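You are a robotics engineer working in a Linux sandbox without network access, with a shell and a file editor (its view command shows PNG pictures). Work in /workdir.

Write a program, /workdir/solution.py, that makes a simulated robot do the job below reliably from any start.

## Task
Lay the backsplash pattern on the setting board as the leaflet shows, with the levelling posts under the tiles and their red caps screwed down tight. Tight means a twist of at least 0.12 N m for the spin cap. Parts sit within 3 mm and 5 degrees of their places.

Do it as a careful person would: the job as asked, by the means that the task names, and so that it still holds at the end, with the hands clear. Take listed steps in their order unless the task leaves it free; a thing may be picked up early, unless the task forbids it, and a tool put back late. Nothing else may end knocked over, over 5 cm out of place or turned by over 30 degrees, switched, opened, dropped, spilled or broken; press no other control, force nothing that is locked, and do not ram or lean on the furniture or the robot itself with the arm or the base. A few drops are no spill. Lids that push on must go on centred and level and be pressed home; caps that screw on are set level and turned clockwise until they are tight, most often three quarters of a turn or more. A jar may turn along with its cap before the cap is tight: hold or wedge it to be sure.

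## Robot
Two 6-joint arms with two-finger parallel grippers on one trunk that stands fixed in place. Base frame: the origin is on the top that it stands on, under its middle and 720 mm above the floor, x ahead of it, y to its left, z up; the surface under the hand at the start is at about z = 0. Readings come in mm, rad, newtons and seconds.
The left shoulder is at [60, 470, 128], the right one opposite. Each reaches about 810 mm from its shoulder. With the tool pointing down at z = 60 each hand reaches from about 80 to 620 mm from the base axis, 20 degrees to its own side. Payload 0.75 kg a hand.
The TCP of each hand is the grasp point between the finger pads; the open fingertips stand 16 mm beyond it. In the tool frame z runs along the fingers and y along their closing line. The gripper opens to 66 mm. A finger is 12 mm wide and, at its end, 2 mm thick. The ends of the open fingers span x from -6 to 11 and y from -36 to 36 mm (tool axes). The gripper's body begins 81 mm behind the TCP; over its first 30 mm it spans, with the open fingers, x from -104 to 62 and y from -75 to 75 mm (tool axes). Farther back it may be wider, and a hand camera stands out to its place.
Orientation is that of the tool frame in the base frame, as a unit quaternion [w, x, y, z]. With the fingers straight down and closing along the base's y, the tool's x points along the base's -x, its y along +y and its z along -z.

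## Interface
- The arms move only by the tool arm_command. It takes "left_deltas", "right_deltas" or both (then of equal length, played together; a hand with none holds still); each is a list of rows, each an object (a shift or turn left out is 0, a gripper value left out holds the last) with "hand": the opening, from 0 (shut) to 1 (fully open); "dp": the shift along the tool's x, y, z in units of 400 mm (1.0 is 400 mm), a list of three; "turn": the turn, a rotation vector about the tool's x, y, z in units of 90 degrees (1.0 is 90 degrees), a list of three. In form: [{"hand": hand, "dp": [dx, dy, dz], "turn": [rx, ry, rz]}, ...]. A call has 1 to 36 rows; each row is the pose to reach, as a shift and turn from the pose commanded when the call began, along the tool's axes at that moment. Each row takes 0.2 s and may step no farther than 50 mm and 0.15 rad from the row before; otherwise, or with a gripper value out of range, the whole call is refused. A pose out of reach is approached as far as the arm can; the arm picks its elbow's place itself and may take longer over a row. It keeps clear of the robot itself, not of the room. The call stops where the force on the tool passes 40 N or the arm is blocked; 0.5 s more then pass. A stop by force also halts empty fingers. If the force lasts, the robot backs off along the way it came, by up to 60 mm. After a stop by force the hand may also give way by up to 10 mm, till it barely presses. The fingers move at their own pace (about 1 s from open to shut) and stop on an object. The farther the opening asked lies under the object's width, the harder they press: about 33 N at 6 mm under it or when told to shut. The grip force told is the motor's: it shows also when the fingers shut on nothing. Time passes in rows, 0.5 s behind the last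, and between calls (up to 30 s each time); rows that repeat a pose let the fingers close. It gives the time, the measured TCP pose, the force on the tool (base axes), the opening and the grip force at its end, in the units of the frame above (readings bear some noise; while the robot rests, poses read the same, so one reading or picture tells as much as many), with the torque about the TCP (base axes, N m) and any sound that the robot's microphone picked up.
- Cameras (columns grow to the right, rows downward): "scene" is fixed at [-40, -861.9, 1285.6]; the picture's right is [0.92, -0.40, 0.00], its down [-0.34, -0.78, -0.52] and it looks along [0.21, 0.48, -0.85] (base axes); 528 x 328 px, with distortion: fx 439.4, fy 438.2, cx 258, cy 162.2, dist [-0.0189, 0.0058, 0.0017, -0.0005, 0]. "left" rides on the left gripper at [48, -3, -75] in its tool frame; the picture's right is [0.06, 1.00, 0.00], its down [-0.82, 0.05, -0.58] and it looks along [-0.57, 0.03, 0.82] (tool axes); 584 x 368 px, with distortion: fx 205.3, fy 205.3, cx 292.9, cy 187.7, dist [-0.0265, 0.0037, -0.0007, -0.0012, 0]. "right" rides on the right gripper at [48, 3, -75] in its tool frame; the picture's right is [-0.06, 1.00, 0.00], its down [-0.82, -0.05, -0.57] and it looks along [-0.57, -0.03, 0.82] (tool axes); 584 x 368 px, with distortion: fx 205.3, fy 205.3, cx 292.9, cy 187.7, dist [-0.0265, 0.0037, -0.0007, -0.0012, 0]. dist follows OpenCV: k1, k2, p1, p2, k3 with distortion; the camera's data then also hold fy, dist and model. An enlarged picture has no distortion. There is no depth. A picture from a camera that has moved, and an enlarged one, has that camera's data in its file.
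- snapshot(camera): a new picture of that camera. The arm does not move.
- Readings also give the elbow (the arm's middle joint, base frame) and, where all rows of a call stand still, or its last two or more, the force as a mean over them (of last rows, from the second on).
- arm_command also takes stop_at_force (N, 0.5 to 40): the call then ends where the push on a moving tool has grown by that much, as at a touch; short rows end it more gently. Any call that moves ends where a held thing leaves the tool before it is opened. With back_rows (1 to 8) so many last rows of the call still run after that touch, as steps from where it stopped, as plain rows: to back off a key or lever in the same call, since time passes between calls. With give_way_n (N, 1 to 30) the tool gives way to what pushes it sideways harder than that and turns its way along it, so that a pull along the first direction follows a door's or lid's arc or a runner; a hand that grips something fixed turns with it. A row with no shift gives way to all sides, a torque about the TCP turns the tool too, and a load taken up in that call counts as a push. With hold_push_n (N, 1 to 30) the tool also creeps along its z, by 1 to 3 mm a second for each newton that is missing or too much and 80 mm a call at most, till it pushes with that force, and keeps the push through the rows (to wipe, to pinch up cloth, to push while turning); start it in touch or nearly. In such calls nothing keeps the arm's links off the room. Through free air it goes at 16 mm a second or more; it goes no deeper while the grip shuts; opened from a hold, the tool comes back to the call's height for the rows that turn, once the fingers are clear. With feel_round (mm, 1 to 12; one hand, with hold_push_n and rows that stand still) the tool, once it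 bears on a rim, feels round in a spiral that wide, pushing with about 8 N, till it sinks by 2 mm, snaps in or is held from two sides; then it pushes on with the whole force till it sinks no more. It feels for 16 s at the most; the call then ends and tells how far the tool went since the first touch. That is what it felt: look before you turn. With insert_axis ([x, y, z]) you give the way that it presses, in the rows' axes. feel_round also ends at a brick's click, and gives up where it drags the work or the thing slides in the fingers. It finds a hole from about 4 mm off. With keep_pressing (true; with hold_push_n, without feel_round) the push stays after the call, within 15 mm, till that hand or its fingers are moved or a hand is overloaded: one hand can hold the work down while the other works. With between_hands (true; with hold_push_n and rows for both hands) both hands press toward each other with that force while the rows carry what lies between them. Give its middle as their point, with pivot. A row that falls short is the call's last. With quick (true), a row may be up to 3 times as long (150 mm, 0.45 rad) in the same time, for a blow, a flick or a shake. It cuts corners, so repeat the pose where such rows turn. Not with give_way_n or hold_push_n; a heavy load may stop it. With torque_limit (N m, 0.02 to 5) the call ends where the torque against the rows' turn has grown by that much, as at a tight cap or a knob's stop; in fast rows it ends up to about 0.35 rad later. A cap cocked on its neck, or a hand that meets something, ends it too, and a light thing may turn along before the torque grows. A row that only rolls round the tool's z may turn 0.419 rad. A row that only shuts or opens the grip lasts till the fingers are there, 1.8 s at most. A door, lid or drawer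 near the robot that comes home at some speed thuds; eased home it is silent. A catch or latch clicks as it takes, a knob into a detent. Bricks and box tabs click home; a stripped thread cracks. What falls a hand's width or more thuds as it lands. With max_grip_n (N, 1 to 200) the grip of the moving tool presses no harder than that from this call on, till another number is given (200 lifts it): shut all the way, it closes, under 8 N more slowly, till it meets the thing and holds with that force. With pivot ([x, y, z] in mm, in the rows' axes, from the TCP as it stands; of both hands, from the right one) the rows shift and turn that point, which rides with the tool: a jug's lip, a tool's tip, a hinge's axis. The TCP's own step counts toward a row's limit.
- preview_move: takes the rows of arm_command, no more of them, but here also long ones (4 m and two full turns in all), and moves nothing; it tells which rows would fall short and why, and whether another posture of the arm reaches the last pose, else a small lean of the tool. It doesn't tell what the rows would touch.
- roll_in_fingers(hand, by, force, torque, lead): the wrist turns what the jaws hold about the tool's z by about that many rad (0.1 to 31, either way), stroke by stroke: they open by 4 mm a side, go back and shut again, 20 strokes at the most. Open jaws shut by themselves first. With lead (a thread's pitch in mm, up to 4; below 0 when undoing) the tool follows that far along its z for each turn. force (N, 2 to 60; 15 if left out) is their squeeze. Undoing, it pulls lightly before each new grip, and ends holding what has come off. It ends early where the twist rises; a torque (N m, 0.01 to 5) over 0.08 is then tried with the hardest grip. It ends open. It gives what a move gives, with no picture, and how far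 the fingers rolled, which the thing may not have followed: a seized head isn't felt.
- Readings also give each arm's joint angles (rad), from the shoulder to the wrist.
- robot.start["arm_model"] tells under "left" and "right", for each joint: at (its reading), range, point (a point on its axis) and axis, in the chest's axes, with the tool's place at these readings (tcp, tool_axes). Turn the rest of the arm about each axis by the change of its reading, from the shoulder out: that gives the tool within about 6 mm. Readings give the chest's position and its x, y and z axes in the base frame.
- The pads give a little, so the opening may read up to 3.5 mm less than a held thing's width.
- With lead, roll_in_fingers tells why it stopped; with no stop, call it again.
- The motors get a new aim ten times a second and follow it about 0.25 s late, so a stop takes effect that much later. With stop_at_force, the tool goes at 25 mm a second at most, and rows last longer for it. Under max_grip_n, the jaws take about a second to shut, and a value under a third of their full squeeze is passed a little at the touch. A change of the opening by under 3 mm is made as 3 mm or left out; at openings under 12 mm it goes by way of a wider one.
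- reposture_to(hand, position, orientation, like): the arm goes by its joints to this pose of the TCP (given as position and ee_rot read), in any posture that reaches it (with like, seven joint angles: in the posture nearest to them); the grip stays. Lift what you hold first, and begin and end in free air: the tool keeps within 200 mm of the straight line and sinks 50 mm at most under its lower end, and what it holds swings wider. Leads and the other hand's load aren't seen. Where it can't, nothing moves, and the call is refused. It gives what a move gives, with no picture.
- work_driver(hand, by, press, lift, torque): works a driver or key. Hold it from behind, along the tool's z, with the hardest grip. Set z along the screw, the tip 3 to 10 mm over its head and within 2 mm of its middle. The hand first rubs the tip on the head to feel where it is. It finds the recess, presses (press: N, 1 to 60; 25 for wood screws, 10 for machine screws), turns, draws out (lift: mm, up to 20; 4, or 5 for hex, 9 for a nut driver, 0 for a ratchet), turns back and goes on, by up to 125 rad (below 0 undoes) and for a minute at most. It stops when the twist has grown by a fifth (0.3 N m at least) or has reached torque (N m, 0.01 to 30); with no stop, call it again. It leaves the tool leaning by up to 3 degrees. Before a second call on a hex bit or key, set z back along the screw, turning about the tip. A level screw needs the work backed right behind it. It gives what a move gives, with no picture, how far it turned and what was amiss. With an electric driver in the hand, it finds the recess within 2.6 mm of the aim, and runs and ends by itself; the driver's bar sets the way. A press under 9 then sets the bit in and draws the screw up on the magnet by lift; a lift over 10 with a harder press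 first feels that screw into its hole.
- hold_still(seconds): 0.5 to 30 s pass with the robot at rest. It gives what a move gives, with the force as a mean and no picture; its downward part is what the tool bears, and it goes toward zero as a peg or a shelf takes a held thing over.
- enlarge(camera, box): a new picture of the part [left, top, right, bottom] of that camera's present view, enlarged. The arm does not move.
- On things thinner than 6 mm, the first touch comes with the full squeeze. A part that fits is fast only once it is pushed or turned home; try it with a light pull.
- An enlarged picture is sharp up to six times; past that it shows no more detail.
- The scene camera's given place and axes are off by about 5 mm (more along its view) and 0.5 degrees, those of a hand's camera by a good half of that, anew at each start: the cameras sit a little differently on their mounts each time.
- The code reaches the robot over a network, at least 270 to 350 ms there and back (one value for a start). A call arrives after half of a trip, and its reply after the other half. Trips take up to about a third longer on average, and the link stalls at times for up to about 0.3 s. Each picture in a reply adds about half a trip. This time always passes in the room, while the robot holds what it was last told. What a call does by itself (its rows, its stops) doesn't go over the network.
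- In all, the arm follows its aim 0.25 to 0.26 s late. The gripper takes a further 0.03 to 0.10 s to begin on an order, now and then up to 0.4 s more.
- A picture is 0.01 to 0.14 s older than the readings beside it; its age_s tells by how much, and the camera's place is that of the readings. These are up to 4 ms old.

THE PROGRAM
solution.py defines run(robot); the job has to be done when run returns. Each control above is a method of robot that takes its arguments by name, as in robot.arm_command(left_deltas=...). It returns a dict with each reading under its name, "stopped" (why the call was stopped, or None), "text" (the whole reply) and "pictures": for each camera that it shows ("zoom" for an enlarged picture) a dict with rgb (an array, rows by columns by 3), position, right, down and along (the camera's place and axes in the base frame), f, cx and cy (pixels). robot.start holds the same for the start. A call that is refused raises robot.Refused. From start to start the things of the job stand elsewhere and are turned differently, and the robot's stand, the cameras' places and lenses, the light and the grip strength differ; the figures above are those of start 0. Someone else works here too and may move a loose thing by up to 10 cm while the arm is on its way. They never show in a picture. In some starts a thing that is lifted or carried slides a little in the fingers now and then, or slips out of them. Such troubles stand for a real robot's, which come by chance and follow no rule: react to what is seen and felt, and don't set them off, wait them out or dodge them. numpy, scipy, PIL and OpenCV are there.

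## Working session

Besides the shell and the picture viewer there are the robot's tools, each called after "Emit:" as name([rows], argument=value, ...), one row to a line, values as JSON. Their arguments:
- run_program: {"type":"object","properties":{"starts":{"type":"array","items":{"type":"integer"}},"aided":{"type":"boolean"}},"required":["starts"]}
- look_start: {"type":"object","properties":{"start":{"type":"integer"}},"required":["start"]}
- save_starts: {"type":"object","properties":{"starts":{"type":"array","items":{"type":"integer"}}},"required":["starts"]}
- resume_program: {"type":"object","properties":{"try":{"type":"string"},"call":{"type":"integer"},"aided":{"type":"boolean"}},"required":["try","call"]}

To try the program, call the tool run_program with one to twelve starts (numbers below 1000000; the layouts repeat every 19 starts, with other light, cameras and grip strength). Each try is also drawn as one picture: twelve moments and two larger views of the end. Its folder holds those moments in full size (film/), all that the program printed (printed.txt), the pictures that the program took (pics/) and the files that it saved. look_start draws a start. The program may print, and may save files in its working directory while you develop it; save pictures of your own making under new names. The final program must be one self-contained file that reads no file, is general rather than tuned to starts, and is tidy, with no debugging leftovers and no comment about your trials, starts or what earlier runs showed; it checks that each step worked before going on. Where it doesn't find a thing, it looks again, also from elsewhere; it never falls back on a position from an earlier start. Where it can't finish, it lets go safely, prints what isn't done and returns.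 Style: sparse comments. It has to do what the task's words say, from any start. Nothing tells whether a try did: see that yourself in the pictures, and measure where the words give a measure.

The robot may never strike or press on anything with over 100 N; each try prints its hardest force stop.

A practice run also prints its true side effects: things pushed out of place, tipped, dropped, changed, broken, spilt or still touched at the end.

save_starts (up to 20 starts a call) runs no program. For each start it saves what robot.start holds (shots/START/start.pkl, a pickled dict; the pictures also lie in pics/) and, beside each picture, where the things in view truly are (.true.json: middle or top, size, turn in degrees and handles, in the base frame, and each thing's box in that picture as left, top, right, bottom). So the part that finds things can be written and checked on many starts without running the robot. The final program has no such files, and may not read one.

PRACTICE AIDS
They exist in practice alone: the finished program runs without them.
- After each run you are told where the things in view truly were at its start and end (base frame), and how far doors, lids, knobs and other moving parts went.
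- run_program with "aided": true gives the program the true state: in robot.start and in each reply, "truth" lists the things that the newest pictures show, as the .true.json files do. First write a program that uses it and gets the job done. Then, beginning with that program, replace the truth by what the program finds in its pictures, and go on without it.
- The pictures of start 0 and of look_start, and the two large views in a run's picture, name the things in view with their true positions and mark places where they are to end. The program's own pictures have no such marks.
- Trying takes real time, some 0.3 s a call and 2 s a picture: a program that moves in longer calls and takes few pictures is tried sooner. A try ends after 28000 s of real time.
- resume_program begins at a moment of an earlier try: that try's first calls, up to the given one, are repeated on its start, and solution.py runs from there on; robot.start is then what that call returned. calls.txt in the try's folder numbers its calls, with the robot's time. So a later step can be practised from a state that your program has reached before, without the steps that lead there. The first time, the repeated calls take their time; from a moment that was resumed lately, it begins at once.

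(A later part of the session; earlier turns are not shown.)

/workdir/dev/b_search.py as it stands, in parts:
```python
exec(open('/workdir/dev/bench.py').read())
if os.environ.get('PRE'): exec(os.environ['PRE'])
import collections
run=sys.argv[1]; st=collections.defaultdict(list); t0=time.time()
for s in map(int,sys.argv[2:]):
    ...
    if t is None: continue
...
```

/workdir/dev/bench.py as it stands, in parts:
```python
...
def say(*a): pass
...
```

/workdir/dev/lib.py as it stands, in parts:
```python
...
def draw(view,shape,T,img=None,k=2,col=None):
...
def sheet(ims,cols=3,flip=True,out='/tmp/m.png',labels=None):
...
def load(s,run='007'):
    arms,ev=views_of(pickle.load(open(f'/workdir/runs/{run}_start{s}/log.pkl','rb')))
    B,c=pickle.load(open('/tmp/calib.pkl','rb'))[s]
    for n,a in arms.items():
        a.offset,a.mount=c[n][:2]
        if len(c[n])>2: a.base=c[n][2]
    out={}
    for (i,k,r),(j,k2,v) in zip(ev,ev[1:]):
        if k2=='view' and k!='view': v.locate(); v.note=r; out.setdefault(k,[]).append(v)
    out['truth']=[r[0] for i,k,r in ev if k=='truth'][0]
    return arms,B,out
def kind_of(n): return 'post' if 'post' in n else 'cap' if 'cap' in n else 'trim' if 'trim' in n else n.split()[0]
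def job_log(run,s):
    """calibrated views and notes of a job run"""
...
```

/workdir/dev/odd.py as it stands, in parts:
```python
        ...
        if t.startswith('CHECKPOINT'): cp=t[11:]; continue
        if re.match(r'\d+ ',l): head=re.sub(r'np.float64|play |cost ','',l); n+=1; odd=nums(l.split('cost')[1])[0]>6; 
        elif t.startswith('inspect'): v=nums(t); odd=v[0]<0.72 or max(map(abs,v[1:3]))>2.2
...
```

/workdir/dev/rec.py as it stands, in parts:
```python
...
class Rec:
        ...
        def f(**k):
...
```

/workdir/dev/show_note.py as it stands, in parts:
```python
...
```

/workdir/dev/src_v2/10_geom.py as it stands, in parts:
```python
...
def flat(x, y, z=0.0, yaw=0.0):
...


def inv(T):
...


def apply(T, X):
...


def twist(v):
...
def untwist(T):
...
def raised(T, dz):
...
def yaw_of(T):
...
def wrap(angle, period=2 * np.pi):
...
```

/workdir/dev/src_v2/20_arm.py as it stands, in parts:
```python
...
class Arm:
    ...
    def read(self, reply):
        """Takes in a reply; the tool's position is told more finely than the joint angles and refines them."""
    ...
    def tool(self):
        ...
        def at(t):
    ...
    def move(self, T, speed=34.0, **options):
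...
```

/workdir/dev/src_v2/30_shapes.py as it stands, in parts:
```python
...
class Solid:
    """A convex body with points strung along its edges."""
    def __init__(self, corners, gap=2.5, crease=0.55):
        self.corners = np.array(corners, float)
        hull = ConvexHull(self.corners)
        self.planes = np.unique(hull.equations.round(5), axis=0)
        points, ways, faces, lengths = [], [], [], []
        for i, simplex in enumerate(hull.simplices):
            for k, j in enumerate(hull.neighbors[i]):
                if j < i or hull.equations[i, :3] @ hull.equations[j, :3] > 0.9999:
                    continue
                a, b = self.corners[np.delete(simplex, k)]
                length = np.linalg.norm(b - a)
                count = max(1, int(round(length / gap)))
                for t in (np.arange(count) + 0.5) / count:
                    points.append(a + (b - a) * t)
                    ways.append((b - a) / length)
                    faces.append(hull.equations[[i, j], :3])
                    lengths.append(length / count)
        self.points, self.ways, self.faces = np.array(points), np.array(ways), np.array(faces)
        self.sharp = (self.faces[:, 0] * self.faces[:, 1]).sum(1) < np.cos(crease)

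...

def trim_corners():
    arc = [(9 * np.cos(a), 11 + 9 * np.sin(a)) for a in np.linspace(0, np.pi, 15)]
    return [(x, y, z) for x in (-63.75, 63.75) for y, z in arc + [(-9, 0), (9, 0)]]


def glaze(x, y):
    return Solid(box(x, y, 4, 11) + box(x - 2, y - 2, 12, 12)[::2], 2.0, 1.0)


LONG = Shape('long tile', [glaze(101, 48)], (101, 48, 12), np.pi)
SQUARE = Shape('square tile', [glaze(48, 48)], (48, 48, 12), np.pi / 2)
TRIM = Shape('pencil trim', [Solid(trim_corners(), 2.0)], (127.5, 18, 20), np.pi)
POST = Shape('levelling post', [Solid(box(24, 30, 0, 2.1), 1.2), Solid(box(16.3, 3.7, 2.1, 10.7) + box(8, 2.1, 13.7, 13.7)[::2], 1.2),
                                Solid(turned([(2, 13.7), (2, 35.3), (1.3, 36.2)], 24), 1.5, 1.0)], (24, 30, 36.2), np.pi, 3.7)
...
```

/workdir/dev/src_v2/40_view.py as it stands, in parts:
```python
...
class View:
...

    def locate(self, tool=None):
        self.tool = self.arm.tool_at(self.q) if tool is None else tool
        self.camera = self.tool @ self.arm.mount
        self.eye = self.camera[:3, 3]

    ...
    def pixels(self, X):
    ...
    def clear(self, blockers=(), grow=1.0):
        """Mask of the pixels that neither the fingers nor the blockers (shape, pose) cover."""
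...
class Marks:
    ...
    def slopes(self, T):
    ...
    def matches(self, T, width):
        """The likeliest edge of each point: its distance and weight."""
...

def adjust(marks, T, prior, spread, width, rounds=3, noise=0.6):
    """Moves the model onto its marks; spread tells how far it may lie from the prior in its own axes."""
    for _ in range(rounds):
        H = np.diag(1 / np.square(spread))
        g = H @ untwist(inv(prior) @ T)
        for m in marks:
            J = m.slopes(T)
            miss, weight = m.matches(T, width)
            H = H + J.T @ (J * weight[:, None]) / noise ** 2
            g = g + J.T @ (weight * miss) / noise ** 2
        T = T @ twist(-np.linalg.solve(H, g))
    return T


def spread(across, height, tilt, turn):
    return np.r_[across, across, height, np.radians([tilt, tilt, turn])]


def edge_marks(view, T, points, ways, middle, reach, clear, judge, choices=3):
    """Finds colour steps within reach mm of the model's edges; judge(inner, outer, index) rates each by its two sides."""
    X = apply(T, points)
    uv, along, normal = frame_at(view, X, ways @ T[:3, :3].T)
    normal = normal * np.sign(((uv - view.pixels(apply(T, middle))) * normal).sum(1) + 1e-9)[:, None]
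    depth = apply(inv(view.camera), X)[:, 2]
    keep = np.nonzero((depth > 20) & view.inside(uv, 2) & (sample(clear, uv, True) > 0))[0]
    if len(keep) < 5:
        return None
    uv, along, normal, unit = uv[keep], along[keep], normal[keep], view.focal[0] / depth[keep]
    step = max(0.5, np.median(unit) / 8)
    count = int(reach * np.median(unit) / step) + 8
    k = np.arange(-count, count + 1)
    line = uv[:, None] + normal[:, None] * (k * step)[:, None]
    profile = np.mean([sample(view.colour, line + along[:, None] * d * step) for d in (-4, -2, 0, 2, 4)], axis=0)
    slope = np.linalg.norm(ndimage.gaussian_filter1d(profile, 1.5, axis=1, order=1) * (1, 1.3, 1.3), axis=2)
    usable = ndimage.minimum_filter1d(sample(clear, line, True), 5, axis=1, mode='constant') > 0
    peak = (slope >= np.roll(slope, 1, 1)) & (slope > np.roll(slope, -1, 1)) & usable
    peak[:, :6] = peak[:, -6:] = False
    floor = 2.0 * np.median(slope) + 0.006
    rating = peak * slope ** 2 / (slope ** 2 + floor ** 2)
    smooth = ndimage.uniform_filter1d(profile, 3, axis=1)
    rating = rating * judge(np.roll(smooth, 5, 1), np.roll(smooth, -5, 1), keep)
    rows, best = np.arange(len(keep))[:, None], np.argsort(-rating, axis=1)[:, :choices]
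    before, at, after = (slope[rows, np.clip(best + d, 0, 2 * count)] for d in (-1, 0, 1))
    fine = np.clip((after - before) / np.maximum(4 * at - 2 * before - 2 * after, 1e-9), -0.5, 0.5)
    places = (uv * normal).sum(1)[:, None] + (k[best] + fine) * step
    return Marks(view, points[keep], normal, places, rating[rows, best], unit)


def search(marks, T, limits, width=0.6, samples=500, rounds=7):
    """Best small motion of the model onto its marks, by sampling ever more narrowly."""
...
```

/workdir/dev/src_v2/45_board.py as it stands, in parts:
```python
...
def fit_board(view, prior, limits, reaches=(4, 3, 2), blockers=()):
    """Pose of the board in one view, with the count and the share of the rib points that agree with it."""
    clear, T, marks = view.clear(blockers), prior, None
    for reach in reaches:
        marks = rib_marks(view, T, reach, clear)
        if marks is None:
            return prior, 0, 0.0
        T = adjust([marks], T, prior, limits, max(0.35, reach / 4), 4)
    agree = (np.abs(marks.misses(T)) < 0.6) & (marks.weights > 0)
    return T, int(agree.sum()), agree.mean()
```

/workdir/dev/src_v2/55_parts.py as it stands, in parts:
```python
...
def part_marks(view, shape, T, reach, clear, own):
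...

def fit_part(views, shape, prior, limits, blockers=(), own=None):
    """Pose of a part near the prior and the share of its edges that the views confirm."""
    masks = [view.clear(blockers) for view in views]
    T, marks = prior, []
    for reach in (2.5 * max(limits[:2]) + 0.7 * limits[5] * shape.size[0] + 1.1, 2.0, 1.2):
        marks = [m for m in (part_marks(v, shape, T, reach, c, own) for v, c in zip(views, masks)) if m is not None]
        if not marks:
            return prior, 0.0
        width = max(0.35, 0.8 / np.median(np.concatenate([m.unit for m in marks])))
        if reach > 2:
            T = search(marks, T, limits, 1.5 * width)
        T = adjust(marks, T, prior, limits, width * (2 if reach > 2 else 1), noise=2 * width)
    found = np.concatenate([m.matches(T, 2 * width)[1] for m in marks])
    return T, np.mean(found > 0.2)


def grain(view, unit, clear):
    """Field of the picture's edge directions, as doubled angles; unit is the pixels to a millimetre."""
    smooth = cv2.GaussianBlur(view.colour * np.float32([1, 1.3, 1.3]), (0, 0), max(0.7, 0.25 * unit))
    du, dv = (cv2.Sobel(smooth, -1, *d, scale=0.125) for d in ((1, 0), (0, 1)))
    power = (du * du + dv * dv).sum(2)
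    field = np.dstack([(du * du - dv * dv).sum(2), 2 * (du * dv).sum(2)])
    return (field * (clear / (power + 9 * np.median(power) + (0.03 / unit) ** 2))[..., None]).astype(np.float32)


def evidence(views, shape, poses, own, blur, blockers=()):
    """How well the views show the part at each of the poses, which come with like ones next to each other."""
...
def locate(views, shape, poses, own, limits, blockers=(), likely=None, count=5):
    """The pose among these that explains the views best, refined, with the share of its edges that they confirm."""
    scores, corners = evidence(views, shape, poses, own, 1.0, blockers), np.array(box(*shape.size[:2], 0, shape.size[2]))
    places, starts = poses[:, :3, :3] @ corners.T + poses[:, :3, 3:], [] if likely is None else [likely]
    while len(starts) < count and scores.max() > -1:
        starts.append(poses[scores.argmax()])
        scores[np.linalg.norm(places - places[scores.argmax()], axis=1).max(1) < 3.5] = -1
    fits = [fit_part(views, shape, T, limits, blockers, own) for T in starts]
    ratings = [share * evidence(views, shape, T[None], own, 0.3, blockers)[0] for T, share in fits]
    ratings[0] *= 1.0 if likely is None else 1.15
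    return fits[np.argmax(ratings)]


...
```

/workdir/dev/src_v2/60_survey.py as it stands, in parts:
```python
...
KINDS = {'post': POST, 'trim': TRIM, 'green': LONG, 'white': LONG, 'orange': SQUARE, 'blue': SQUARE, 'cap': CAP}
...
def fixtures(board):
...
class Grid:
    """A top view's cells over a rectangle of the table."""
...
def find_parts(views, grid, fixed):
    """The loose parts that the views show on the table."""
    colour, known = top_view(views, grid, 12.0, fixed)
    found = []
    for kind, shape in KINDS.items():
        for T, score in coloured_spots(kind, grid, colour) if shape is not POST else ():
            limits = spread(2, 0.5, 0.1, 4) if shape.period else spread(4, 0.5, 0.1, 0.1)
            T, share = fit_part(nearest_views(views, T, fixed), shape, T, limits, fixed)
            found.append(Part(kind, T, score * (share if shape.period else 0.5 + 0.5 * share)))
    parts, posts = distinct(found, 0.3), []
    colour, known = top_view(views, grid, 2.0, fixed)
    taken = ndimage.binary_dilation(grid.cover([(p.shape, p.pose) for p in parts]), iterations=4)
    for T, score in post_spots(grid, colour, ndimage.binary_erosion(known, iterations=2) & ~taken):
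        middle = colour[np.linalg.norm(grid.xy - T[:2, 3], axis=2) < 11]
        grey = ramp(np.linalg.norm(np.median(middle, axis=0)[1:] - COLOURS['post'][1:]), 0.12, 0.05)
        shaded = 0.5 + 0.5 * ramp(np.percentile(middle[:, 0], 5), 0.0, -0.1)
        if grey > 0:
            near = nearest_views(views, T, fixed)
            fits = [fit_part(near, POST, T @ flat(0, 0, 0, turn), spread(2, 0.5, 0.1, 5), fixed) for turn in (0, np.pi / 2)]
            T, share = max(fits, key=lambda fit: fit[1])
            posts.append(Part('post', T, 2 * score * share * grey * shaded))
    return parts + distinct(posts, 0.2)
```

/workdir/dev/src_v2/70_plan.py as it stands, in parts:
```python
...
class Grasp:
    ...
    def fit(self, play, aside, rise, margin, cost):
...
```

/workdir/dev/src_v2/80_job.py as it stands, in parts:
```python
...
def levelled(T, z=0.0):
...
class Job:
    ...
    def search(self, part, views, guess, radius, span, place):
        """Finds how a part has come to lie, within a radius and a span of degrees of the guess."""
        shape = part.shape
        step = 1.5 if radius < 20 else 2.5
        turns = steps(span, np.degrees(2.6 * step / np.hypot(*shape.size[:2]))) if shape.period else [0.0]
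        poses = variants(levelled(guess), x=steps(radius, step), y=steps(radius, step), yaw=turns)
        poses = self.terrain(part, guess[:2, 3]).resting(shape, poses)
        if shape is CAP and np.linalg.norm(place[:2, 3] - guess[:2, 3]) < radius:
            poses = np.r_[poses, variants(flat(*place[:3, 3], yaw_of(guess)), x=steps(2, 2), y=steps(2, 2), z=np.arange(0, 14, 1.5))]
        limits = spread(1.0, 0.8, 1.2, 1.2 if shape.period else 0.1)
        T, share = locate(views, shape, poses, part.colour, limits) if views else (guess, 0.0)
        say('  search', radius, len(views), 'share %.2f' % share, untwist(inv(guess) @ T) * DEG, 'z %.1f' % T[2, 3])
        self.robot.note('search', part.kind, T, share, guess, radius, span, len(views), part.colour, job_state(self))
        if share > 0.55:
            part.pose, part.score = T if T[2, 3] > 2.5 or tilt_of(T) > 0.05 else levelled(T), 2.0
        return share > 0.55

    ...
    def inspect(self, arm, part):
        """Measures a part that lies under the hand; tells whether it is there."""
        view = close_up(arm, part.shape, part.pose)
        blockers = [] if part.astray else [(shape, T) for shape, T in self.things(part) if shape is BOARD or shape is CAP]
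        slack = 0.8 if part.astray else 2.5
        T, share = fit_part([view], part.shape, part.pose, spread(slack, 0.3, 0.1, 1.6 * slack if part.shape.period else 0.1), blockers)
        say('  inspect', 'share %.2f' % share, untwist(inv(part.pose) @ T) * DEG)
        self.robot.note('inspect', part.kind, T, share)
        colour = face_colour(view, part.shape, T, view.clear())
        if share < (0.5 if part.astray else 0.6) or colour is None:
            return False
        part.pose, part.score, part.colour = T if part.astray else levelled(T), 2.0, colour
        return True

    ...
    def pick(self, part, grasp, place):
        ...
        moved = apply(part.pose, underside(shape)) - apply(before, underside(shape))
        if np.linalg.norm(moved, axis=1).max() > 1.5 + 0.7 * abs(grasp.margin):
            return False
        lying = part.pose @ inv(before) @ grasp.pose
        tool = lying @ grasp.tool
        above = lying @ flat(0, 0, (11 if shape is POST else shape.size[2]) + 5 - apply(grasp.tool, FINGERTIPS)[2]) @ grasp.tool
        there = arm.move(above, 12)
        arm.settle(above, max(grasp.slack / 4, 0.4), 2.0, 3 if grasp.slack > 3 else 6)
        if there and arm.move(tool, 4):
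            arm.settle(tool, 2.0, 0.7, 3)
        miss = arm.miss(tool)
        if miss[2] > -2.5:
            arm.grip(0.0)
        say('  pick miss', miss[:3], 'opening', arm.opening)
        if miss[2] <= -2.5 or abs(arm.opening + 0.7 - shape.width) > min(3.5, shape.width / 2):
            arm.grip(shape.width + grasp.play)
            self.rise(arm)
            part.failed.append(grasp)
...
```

```bash
cd /workdir; python3 - <<'EOF'
import re
def sub(f,a,b):
    s=open(f).read(); assert s.count(a)==1,(f,a,s.count(a)); open(f,'w').write(s.replace(a,b))
s=open('src/40_view.py').read(); a=s.index('def adjust('); b=s.index('def spread(')
s=s[:a]+'''def adjust(marks, poses, prior, limits, width, rounds=3, noise=0.6):
    """Moves the model onto the marks of each view. limits tell how far it may lie from the prior, in its own axes;
    its poses in the views may differ by what the cameras' places are in doubt."""
    count = len(marks)
    doubt = np.kron(np.ones((count, count)), np.diag(np.square(limits))) + np.diag(np.tile(WOBBLE, count) ** 2) * (count > 1)
    for _ in range(rounds):
        H = np.linalg.inv(doubt)
        g = H @ np.concatenate([untwist(inv(prior) @ T) for T in poses])
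        for m, T, own in zip(marks, poses, np.arange(len(g)).reshape(-1, 6)):
            J = m.slopes(T)
            miss, weight = m.matches(T, width)
            H[np.ix_(own, own)] += J.T @ (J * weight[:, None]) / noise ** 2
            g[own] += J.T @ (weight * miss) / noise ** 2
        poses = [T @ twist(step) for T, step in zip(poses, -np.linalg.solve(H, g).reshape(-1, 6))]
    return poses


'''+s[b:]
s=s.replace('''def edge_marks(''','''WOBBLE = spread(0.3, 0.2, 0.15, 0.1)


def edge_marks(''')
open('src/40_view.py','w').write(s)
sub('src/45_board.py',"T = adjust([marks], T, prior, limits, max(0.35, reach / 4), 4)","T, = adjust([marks], [T], prior, limits, max(0.35, reach / 4), 4)")
s=open('src/55_parts.py').read(); a=s.index('def fit_part('); b=s.index('def grain(')
s=s[:a]+'''def fit_part(views, shape, prior, limits, blockers=(), own=None):
    """Pose of a part near the prior, the share of its edges that the views confirm, and how well they do."""
    masks, poses = {view: view.clear(blockers) for view in views}, [prior] * len(views)
    for reach in (2.5 * max(limits[:2]) + 0.7 * limits[5] * shape.size[0] + 1.1, 2.0, 1.2):
        marks = [part_marks(view, shape, T, reach, masks[view], own) for view, T in zip(views, poses)]
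        if not any(marks):
            return prior, 0.0, 0.0
        views, poses, marks = zip(*[(m.view, T, m) for T, m in zip(poses, marks) if m])
        width = max(0.35, 0.8 / np.median(np.concatenate([m.unit for m in marks])))
        if reach > 2:
            poses = [search(marks, prior, limits, 1.5 * width)] * len(marks)
        poses = adjust(marks, poses, prior, limits, width * (2 if reach > 2 else 1), noise=2 * width)
    found = np.concatenate([m.matches(T, 2 * width)[1] for m, T in zip(marks, poses)])
    return prior @ twist(np.mean([untwist(inv(prior) @ T) for T in poses], axis=0)), np.mean(found > 0.2), found.mean()


'''+s[b:]
s=s.replace('''    ratings = [share * evidence(views, shape, T[None], own, 0.3, blockers)[0] for T, share in fits]
    ratings[0] *= 1.0 if likely is None else 1.15
    return fits[np.argmax(ratings)]''','''    ratings = [quality * evidence(views, shape, T[None], own, BLUR, blockers)[0] for T, _, quality in fits]
    ratings[0] *= 1.0 if likely is None else 1.15
    return fits[np.argmax(ratings)][:2]''').replace('def locate(','BLUR = 0.6\n\n\ndef locate(')
open('src/55_parts.py','w').write(s)
sub('src/60_survey.py',"T, share = fit_part(nearest_views","T, share, _ = fit_part(nearest_views")
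sub('src/60_survey.py',"T, share = max(fits, key=lambda fit: fit[1])","T, share, _ = max(fits, key=lambda fit: fit[2])")
sub('src/80_job.py','''        T, share = fit_part([view], part.shape, part.pose, spread(slack, 0.3, 0.1, 1.6 * slack if part.shape.period else 0.1), blockers)
''','''        limits = spread(slack, 0.3, 0.1, 1.6 * slack if part.shape.period else 0.1)
        turns = (0, np.pi / 2) if part.shape is POST and not part.astray else (0,)
        fits = [fit_part([view], part.shape, part.pose @ flat(0, 0, 0, turn), limits, blockers) for turn in turns]
        T, share, _ = max(fits, key=lambda fit: fit[2])
''')
sub('src/30_shapes.py',"count = max(1, int(round(length / gap)))","count = int(np.clip(round(length / gap), 1, 25))")
sub('src/30_shapes.py',"points, ways, faces, lengths = [], [], [], []","points, ways, faces = [], [], []")
sub('src/30_shapes.py',"                    lengths.append(length / count)\n","")
sub('src/30_shapes.py',"Solid(trim_corners(), 2.0)","Solid(trim_corners(), 1.2)")
EOF
(python3 dev/b_search.py 013 0 1 3 14 > /tmp/o1 2>&1 & python3 dev/b_hand.py 013 0 1 3 14 > /tmp/o2 2>&1; wait); cat /tmp/o1 /tmp/o2
```

```text
0 244 trim 9 0.98 [ 0.39  0.06 -1.37  0.4   0.13 -0.15] sits True truth 32.0 0
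0 310 trim 9 0.96 [-0.18 -1.96 -0.75 -9.4  -0.18 -0.25] sits True truth 32.0 0
3 376 trim 9 0.68 [ -0.23  -1.75   1.19 -10.68   1.14   0.19] sits False truth 32.0 0
levelling post 12 share min/mean 0.83 0.92 dz 0.36+-0.21 tilt mean 0.27 max 0.58
pencil trim 9 share min/mean 0.68 0.86 dz -0.84+-0.69 tilt mean 2.52 max 10.74
long tile 25 share min/mean 0.87 0.95 dz -0.08+-0.30 tilt mean 0.22 max 0.50
square tile 13 share min/mean 0.78 0.89 dz -0.22+-0.20 tilt mean 0.41 max 0.72
spin cap 16 share min/mean 0.84 0.90 dz -0.27+-0.33 tilt mean 0.22 max 0.83
time 115
0 222 trim 0.93 [ 3.98  0.02 -1.7  -0.01  0.31  0.03] dz -2.3 tilt 0.5 0
0 257 trim 0.88 [ 0.08  0.07 -2.15 -0.01 -0.56 -0.07] dz -2.3 tilt 0.5 0
1 192 post 0.56 [ 1.38  0.03  1.    0.01  0.49 -0.01] dz 1.0 tilt 0.4 0
1 249 trim 0.95 [ 0.65  0.07 -2.33 -0.01 -0.33 -0.09] dz -3.2 tilt 0.3 0
1 540 green 0.99 [-0.89  0.1  -2.02 -0.02  3.01  0.08] dz -0.4 tilt 3.1 4
3 266 trim 0.80 [ 0.42 -0.15 -3.31  0.03 -3.79 -0.05] dz -4.1 tilt 3.7 1
3 269 trim 0.73 [ 0.04 -0.02 -0.2   0.   -0.16 -0.04] dz -4.2 tilt 3.5 1
3 301 trim 0.82 [ 0.25  0.18 -0.36 -0.03  0.18  0.17] dz -3.0 tilt 2.6 2
3 353 trim 0.76 [ 3.11 -0.16 -1.4   0.02 -0.24 -0.15] dz -2.0 tilt 0.5 0
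3 498 white 0.94 [-0.48 -0.05 -1.76  0.01  3.46 -0.1 ] dz -0.1 tilt 4.7 5
14 241 trim 0.76 [ 0.81  0.09 -2.38 -0.01 -0.   -0.21] dz -2.5 tilt 0.2 0
14 244 trim 0.88 [ 1.15  0.21 -6.26 -0.04 -2.9   0.08] dz -7.4 tilt 1.8 3
14 247 trim 0.83 [ 0.02 -0.06  0.01  0.01 -0.18 -0.08] dz -7.5 tilt 4.0 1
14 424 blue 0.95 [-0.39  0.09 -2.02 -0.02  0.81  0.04] dz -0.8 tilt 0.4 0
levelling post 49 share min/mean 0.56 0.86 dz -0.13+-0.59
pencil trim 32 share min/mean 0.66 0.84 dz -2.06+-1.70
long tile 79 share min/mean 0.67 0.94 dz -0.50+-0.45
square tile 55 share min/mean 0.84 0.96 dz -0.87+-0.53
spin cap 45 share min/mean 0.69 0.83 dz -0.52+-0.39
time 140
```

```bash
cd /workdir; cat > /tmp/t3.py <<'EOF'
exec(open('/workdir/dev/bench.py').read())
ims=[]
for s in (0,1,3,14):
    log,arms,B,notes,views=job_log('013',s); first=False
    for i,k,r,v in notes:
        if k=='state' or r[0]!='trim': continue
        if k=='inspect': T0=r[1]; first=True; T=levelled(r[1],22 if r[1][2,3]>10 else 0)
        elif k=='hand' and first: first=False; v.holding=True; T=v.tool@r[3]
        else: continue
        F,sh,q=fit_part([v],TRIM,T,np.r_[2,0.5,0.02,np.radians([.02,.02,.5])])
        m=part_marks(v,TRIM,F,2.0,v.clear(),None); miss,w=m.matches(F,1.2); P=m.points; out=[]
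        for name,c in dict(far=(P[:,0]>63.7)&(P[:,2]>15),neartop=(P[:,0]<-63.7)&(P[:,2]>15),nearbot=(P[:,0]<-63.7)&(P[:,2]<1),side=(np.abs(P[:,0])<63)&(np.abs(P[:,1])>7)).items():
            out.append('%s %5.2f(%d)'%(name,np.median(miss[c&(w>0.2)]) if (c&(w>0.2)).any() else np.nan,(c&(w>0.2)).sum()))
        print(s,i,k[:4],'%.2f'%sh,*out,'eye',apply(inv(F),v.eye).round())
        if k=='hand' and len(ims)<8:
            for x in (63.75,-63.75):
                c=v.pixels(apply(F,[x,0,12])); im=draw(v,TRIM,F,k=4); a=(c*4).astype(int); im=np.pad(im,((200,200),(200,200),(0,0))); ims.append(im[a[1]+60:a[1]+340,a[0]+50:a[0]+350])
print([t for t in v.truth if 'trim' in t['name']][:1])
sheet(ims,4)
EOF
python3 /tmp/t3.py; grep -h -A14 '"blue pencil trim"' shots/0/pics/*scene.true.json 2>/dev/null | tr -d ' \n' | cut -c1-500
```

```text
0 211 insp 0.56 far  0.43(7) neartop  0.04(20) nearbot   nan(0) side  0.03(50) eye [ 80.  -2. 129.]
0 222 hand 0.75 far  0.79(7) neartop  0.19(19) nearbot -0.01(17) side  0.28(47) eye [-82.   3.  81.]
0 250 insp 0.75 far -0.03(20) neartop  1.16(12) nearbot   nan(0) side -0.02(50) eye [ 63.   3. 135.]
0 257 hand 0.66 far  0.68(7) neartop -0.04(20) nearbot   nan(0) side  0.33(42) eye [-61.  -5.  88.]
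0 273 insp 0.78 far -0.05(20) neartop  1.07(20) nearbot   nan(0) side  0.11(50) eye [ 57.  -3. 141.]
0 280 hand 0.70 far  0.97(20) neartop -0.01(20) nearbot   nan(0) side  0.10(44) eye [-59.   4.  93.]
1 241 insp 0.75 far  0.90(16) neartop -0.06(20) nearbot -0.00(17) side -0.15(50) eye [-64.   1. 133.]
1 249 hand 0.71 far  0.61(4) neartop -0.12(20) nearbot  0.11(17) side  0.22(42) eye [-65.  -0.  90.]
1 280 insp 0.78 far  1.01(20) neartop -0.02(20) nearbot   nan(0) side -0.16(50) eye [-62.   4. 139.]
1 290 hand 0.78 far  0.80(10) neartop -0.12(20) nearbot   nan(0) side  0.15(43) eye [-61.   6.  95.]
3 255 insp 0.70 far  0.81(12) neartop -0.20(20) nearbot  0.04(17) side -0.21(50) eye [-65.  -2. 139.]
3 263 hand 0.55 far   nan(0) neartop -0.42(3) nearbot  0.09(17) side  0.09(41) eye [-69.  -5.  99.]
3 289 insp 0.69 far -0.05(13) neartop   nan(0) nearbot  0.05(17) side -0.04(50) eye [-85.  -7. 137.]
3 301 hand 0.75 far  0.33(13) neartop -0.05(20) nearbot  0.04(17) side  0.10(48) eye [-80.  -5.  92.]
3 343 insp 0.62 far  0.86(11) neartop  0.26(20) nearbot -0.10(17) side -0.27(50) eye [-66.   4. 139.]
3 353 hand 0.71 far  0.68(13) neartop -0.24(19) nearbot  0.22(17) side  0.25(36) eye [-65.   5.  96.]
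14 232 insp 0.66 far  0.03(13) neartop  0.90(10) nearbot   nan(0) side -0.12(50) eye [ 69.   5. 143.]
14 241 hand 0.55 far  0.85(4) neartop -0.28(8) nearbot  0.13(17) side  0.34(41) eye [-69.  -5. 100.]
14 268 insp 0.73 far  1.10(2) neartop -0.25(13) nearbot -0.03(17) side -0.12(50) eye [-66.   6. 137.]
14 278 hand 0.59 far  0.72(6) neartop  0.01(20) nearbot   nan(0) side  0.22(45) eye [-63.   4.  95.]
[{'name': 'blue pencil trim', 'centre': [420.0, 66.0, 32.0], 'size': [128.0, 18.0, 20.0], 'yaw': -90.0, 'tilt': 0, 'foot_top_z': [22.0, 42.0]}]
{"time_s":0.0,"things":[{"name":"whitelongtile","centre":[208.0,90.0,6.0],"size":[101.0,48.0,12.0],"yaw":3.0,"tilt":0,"foot_top_z":[0.0,12.0],"box":[196,108,227,129]},{"name":"greenlongtile","centre":[416.0,-585.0,6.0],"size":[101.0,48.0,12.0],"yaw":-46.0,"tilt":0,"foot_top_z":[0.0,12.0],"box":[339,247,376,273]},{"name":"orangesquaretile","centre":[372.0,100.0,6.0],"size":[48.0,48.0,12.0],"yaw":24.0,"tilt":0,"foot_top_z":[0.0,12.0],"box":[243,99,249,106]},{"name":"bluesquaretile","centre":[492.0
```

View /tmp/m.png

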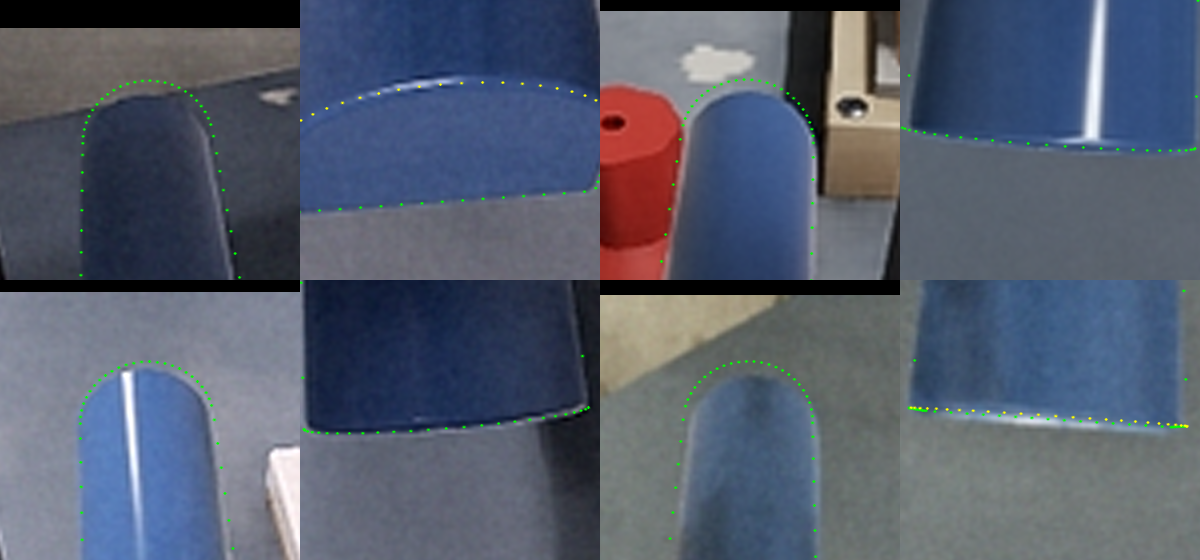

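```bash
cd /workdir; python3 - <<'EOF'
def sub(f,a,b):
    s=open(f).read(); assert s.count(a)==1,(f,a,s.count(a)); open(f,'w').write(s.replace(a,b))
s=open('src/30_shapes.py').read(); a=s.index('def trim_corners'); b=s.index('def glaze')
s=s[:a]+'''def trim_corners():
    corners = []
    for x, radius in ((62.6, 8.9), (63.7, 7.7)):
        arc = [(radius * np.cos(a), 11 + radius * np.sin(a)) for a in np.linspace(0, np.pi, 13)]
        corners += [(end * x, y, z) for end in (-1, 1) for y, z in arc + [(-radius, 0), (radius, 0)]]
    return corners


'''+s[b:]
open('src/30_shapes.py','w').write(s)
sub('src/30_shapes.py',"Solid(trim_corners(), 1.2)","Solid(trim_corners(), 1.2, 1.0)")
EOF
sed -i 's/P\[:,0\]>63.7/P[:,0]>62.5/; s/P\[:,0\]<-63.7/P[:,0]<-62.5/g; s/np.abs(P\[:,0\])<63/np.abs(P[:,0])<62/' /tmp/t3.py; python3 /tmp/t3.py | head -20; ONLY=trim python3 dev/b_hand.py 013 0 1 3 14
```

```text
0 211 insp 0.75 far   nan(0) neartop -0.01(16) nearbot   nan(0) side  0.05(50) eye [ 81.  -3. 129.]
0 222 hand 0.86 far  1.01(13) neartop   nan(0) nearbot  0.07(17) side  0.20(50) eye [-82.   4.  81.]
0 250 insp 0.98 far  0.00(16) neartop  0.26(16) nearbot   nan(0) side -0.09(50) eye [ 63.   3. 135.]
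0 257 hand 0.75 far  0.72(16) neartop -0.01(16) nearbot   nan(0) side  0.16(43) eye [-61.  -5.  88.]
0 273 insp 1.00 far -0.00(16) neartop  0.05(16) nearbot   nan(0) side  0.01(50) eye [ 57.  -3. 141.]
0 280 hand 0.96 far  0.13(16) neartop  0.07(16) nearbot   nan(0) side  0.02(45) eye [-59.   4.  93.]
1 241 insp 1.00 far  0.06(16) neartop   nan(0) nearbot -0.01(15) side -0.26(50) eye [-64.   1. 133.]
1 249 hand 0.77 far  1.02(10) neartop   nan(0) nearbot  0.11(15) side  0.23(47) eye [-64.  -0.  90.]
1 280 insp 1.00 far  0.11(16) neartop  0.04(16) nearbot   nan(0) side -0.25(50) eye [-62.   4. 139.]
1 290 hand 0.99 far  0.40(16) neartop -0.06(16) nearbot   nan(0) side  0.19(43) eye [-61.   6.  95.]
3 255 insp 0.97 far  0.07(16) neartop   nan(0) nearbot -0.02(15) side -0.33(50) eye [-65.  -2. 139.]
3 263 hand 0.64 far  0.73(7) neartop   nan(0) nearbot  0.11(16) side  0.09(43) eye [-69.  -5.  99.]
3 289 insp 0.66 far -0.33(4) neartop   nan(0) nearbot  0.05(15) side -0.02(47) eye [-85.  -7. 137.]
3 301 hand 0.71 far -0.17(6) neartop   nan(0) nearbot  0.08(4) side  0.12(46) eye [-79.  -5.  92.]
3 343 insp 0.90 far  0.10(16) neartop   nan(0) nearbot  0.08(15) side -0.30(50) eye [-66.   4. 139.]
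3 353 hand 0.82 far  0.33(16) neartop   nan(0) nearbot  0.11(15) side  0.46(48) eye [-66.   5.  96.]
14 232 insp 1.00 far   nan(0) neartop  0.19(16) nearbot   nan(0) side -0.20(50) eye [ 68.   5. 143.]
14 241 hand 0.79 far  0.75(14) neartop   nan(0) nearbot  0.10(16) side  0.30(46) eye [-68.  -4. 100.]
14 268 insp 0.97 far  0.21(16) neartop   nan(0) nearbot  0.03(15) side -0.16(50) eye [-65.   6. 137.]
14 278 hand 0.78 far  0.70(15) neartop  0.03(16) nearbot   nan(0) side  0.19(47) eye [-63.   4.  95.]
0 222 trim 0.95 [ 3.71  0.04 -1.05 -0.    0.25  0.02] dz -1.6 tilt 0.5 0
3 353 trim 0.72 [ 3.02 -0.13  0.    0.01  0.35 -0.1 ] dz -0.6 tilt 0.1 0
14 244 trim 0.88 [ 1.79  0.28 -3.54 -0.06  0.51 -0.07] dz -2.8 tilt 2.2 3
pencil trim 32 share min/mean 0.69 0.84 dz -0.67+-0.85
time 16
```

```bash
cd /workdir; cp dev/calib007.pkl /tmp/calib.pkl; cat > dev/b_survey.py <<'EOF'
exec(open('/workdir/dev/bench.py').read())
if os.environ.get('PRE'): exec(os.environ['PRE'])
run=sys.argv[1]
for s in map(int,sys.argv[2:]):
    t0=time.time()
    if run=='007': arms,B,o=load(s); views=o['survey']; log=pickle.load(open(f'/workdir/runs/{run}_start{s}/log.pkl','rb'))
    else:
        log,arms,B,notes,views=job_log(run,s); first=notes[0][0]; views=[v for v in views if v.index<first]
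        views=[v for a in arms.values() for v in [w for w in views if w.arm is a][8:]]
    truth=[t for t in json.load(open(glob.glob(f'/workdir/shots/{s%19}/pics/*scene.true.json')[0]))['things']]
    for v in views:
        for t in v.truth or []:
            if not any(t['name']==u['name'] and np.linalg.norm(np.subtract(t['centre'],u['centre']))<5 for u in truth): truth.append(t)
    truth=[t for t in truth if kind_of(t['name']) in KINDS]
    x,y=B[:2,3]; found=find_parts(views,Grid(np.array([40,y-640]),np.array([x+420,y+640]),1.5),fixtures(B)); good={};bad=[]; turned_=0
    for p in found:
        t=[t for t in truth if kind_of(t['name'])==p.kind and np.linalg.norm(p.at-t['centre'][:2])<18]
        if t:
            good.setdefault(p.kind,[]).append(p.score)
            if p.shape.period and abs(wrap(yaw_of(p.pose)-np.radians(t[0]['yaw']),p.shape.period))>0.12: turned_+=1
        else: bad.append((p.kind,p.at.round(),round(p.score,2)))
    print(s,len(truth),'found',sum(map(len,good.values())),'turned',turned_,{k[:2]:round(float(min(v)),2) for k,v in good.items()},'false',bad,'%.0fs'%(time.time()-t0))
EOF
ls shots | tr '\n' ' '; (python3 dev/b_survey.py 007 0 1 2 3 4 5 7 9 > /tmp/o1 2>&1 & (python3 dev/b_survey.py 007 11 13 14 18; python3 dev/b_survey.py 013 0 1 3 14) > /tmp/o2 2>&1; wait); cat /tmp/o1 /tmp/o2 | sed 's/np.float64//g'
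```

```text
0 1 10 11 12 13 14 15 16 17 18 2 3 4 5 6 7 8 9 0 16 found 16 turned 0 {'wh': 0.71, 'or': 0.87, 'bl': 0.88, 'gr': 0.76, 'ca': 0.88, 'tr': 0.78, 'po': 0.66} false [('cap', array([494.,  76.]), (0.85))] 17s
1 16 found 16 turned 0 {'wh': 0.81, 'gr': 0.61, 'ca': 0.79, 'or': 0.73, 'tr': 0.74, 'bl': 0.74, 'po': 0.25} false [('cap', array([485., 176.]), (0.82)), ('post', array([597., 226.]), (0.2))] 17s
2 16 found 16 turned 0 {'tr': 0.36, 'or': 0.65, 'ca': 0.73, 'gr': 0.56, 'bl': 0.56, 'wh': 0.43, 'po': 0.51} false [('cap', array([487.,  14.]), (0.78))] 16s
3 16 found 16 turned 0 {'wh': 0.9, 'or': 0.91, 'gr': 0.61, 'ca': 0.76, 'bl': 0.79, 'tr': 0.68, 'po': 0.69} false [('cap', array([183., 150.]), (0.81))] 18s
4 17 found 17 turned 0 {'or': 0.88, 'wh': 0.79, 'ca': 0.85, 'gr': 0.77, 'tr': 0.68, 'bl': 0.69, 'po': 0.52} false [('post', array([668., 180.]), (0.25)), ('post', array([554., 171.]), (0.21))] 17s
5 17 found 17 turned 0 {'wh': 0.9, 'or': 0.87, 'gr': 0.63, 'ca': 0.75, 'bl': 0.73, 'tr': 0.53, 'po': 0.36} false [] 15s
7 17 found 17 turned 0 {'tr': 0.77, 'or': 0.91, 'wh': 0.88, 'gr': 0.67, 'ca': 0.83, 'bl': 0.81, 'po': 0.49} false [] 18s
9 17 found 17 turned 0 {'wh': 0.8, 'ca': 0.8, 'gr': 0.69, 'or': 0.73, 'tr': 0.73, 'bl': 0.73, 'po': 0.47} false [] 17s
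11 16 found 16 turned 0 {'wh': 0.72, 'or': 0.77, 'ca': 0.8, 'bl': 0.82, 'gr': 0.71, 'tr': 0.7, 'po': 0.4} false [('cap', array([178., 164.]), (0.77))] 18s
13 16 found 16 turned 0 {'wh': 0.8, 'or': 0.9, 'gr': 0.82, 'ca': 0.77, 'tr': 0.64, 'bl': 0.61, 'po': 0.79} false [('cap', array([564., 317.]), (0.86))] 17s
14 16 found 16 turned 0 {'wh': 0.9, 'gr': 0.84, 'or': 0.74, 'ca': 0.81, 'tr': 0.59, 'bl': 0.42, 'po': 0.44} false [('cap', array([493., 179.]), (0.83))] 16s
18 16 found 16 turned 0 {'wh': 0.86, 'or': 0.88, 'gr': 0.62, 'ca': 0.8, 'bl': 0.76, 'tr': 0.66, 'po': 0.29} false [('cap', array([419., 185.]), (0.8))] 16s
0 16 found 16 turned 0 {'or': 0.87, 'wh': 0.83, 'bl': 0.9, 'gr': 0.83, 'ca': 0.87, 'tr': 0.79, 'po': 0.71} false [('cap', array([494.,  75.]), (0.9))] 17s
1 16 found 16 turned 0 {'wh': 0.78, 'or': 0.88, 'gr': 0.58, 'ca': 0.83, 'bl': 0.86, 'tr': 0.73, 'po': 0.34} false [('cap', array([482., 177.]), (0.85))] 17s
3 16 found 16 turned 0 {'wh': 0.92, 'or': 0.92, 'gr': 0.53, 'ca': 0.79, 'tr': 0.71, 'bl': 0.74, 'po': 0.61} false [('cap', array([182., 150.]), (0.82))] 19s
14 16 found 16 turned 0 {'wh': 0.9, 'gr': 0.85, 'ca': 0.85, 'or': 0.83, 'tr': 0.68, 'bl': 0.43, 'po': 0.43} false [('cap', array([492., 179.]), (0.85))] 16s
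```

```bash
cd /workdir; python3 - <<'EOF'
def sub(f,a,b):
    s=open(f).read(); assert s.count(a)==1,(f,a,s.count(a)); open(f,'w').write(s.replace(a,b))
sub('src/80_job.py',"locate(views, shape, poses, part.colour, limits) if views","locate(views, shape, poses, part.colour, limits, likely=guess if radius < 20 else None) if views")
sub('src/80_job.py',"""            arm.move(tool, 4)
            say('  cap down'""","""            arm.move(raised(tool, 4), 4)
            say('  cap down'""")
sub('src/55_parts.py',"BLUR = 0.6\n\n\n","")
sub('src/55_parts.py',"own, BLUR, blockers","own, 0.6, blockers")
EOF
(python3 dev/b_search.py 013 0 1 > /tmp/o1 2>&1 & python3 dev/b_search.py 013 3 14 > /tmp/o2 2>&1; wait); cat /tmp/o1 /tmp/o2; dev/mk.sh dev/j1.py; python3 dev/lint.py | grep -v "unused local"
```

```text
1 310 trim 9 0.98 [  0.14  -1.32   0.93 -10.77  -0.4   -0.03] sits False truth 32.0 0
levelling post 6 share min/mean 0.89 0.95 dz 0.41+-0.26 tilt mean 0.26 max 0.61
pencil trim 4 share min/mean 0.79 0.93 dz 0.27+-0.32 tilt mean 3.02 max 10.77
long tile 12 share min/mean 0.91 0.96 dz -0.25+-0.31 tilt mean 0.21 max 0.50
square tile 6 share min/mean 0.86 0.90 dz -0.23+-0.19 tilt mean 0.43 max 0.72
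spin cap 8 share min/mean 0.84 0.91 dz -0.17+-0.13 tilt mean 0.19 max 0.38
time 57
3 376 trim 9 0.90 [  0.04  -1.8    1.27 -10.94  -0.18   0.22] sits False truth 32.0 0
14 299 trim 9 0.98 [ 0.22 -1.49  0.89 -9.9  -0.24 -0.14] sits False truth 32.0 0
levelling post 6 share min/mean 0.83 0.90 dz 0.30+-0.10 tilt mean 0.29 max 0.38
pencil trim 5 share min/mean 0.83 0.90 dz 0.36+-0.47 tilt mean 4.30 max 10.94
long tile 13 share min/mean 0.87 0.94 dz 0.03+-0.21 tilt mean 0.20 max 0.29
square tile 7 share min/mean 0.79 0.88 dz -0.21+-0.22 tilt mean 0.42 max 0.58
spin cap 8 share min/mean 0.84 0.89 dz -0.32+-0.43 tilt mean 0.23 max 0.83
time 60
unused globals {'_os', 'run', '_io', 'restore'}
attrs never read set()
attrs never set set()
```

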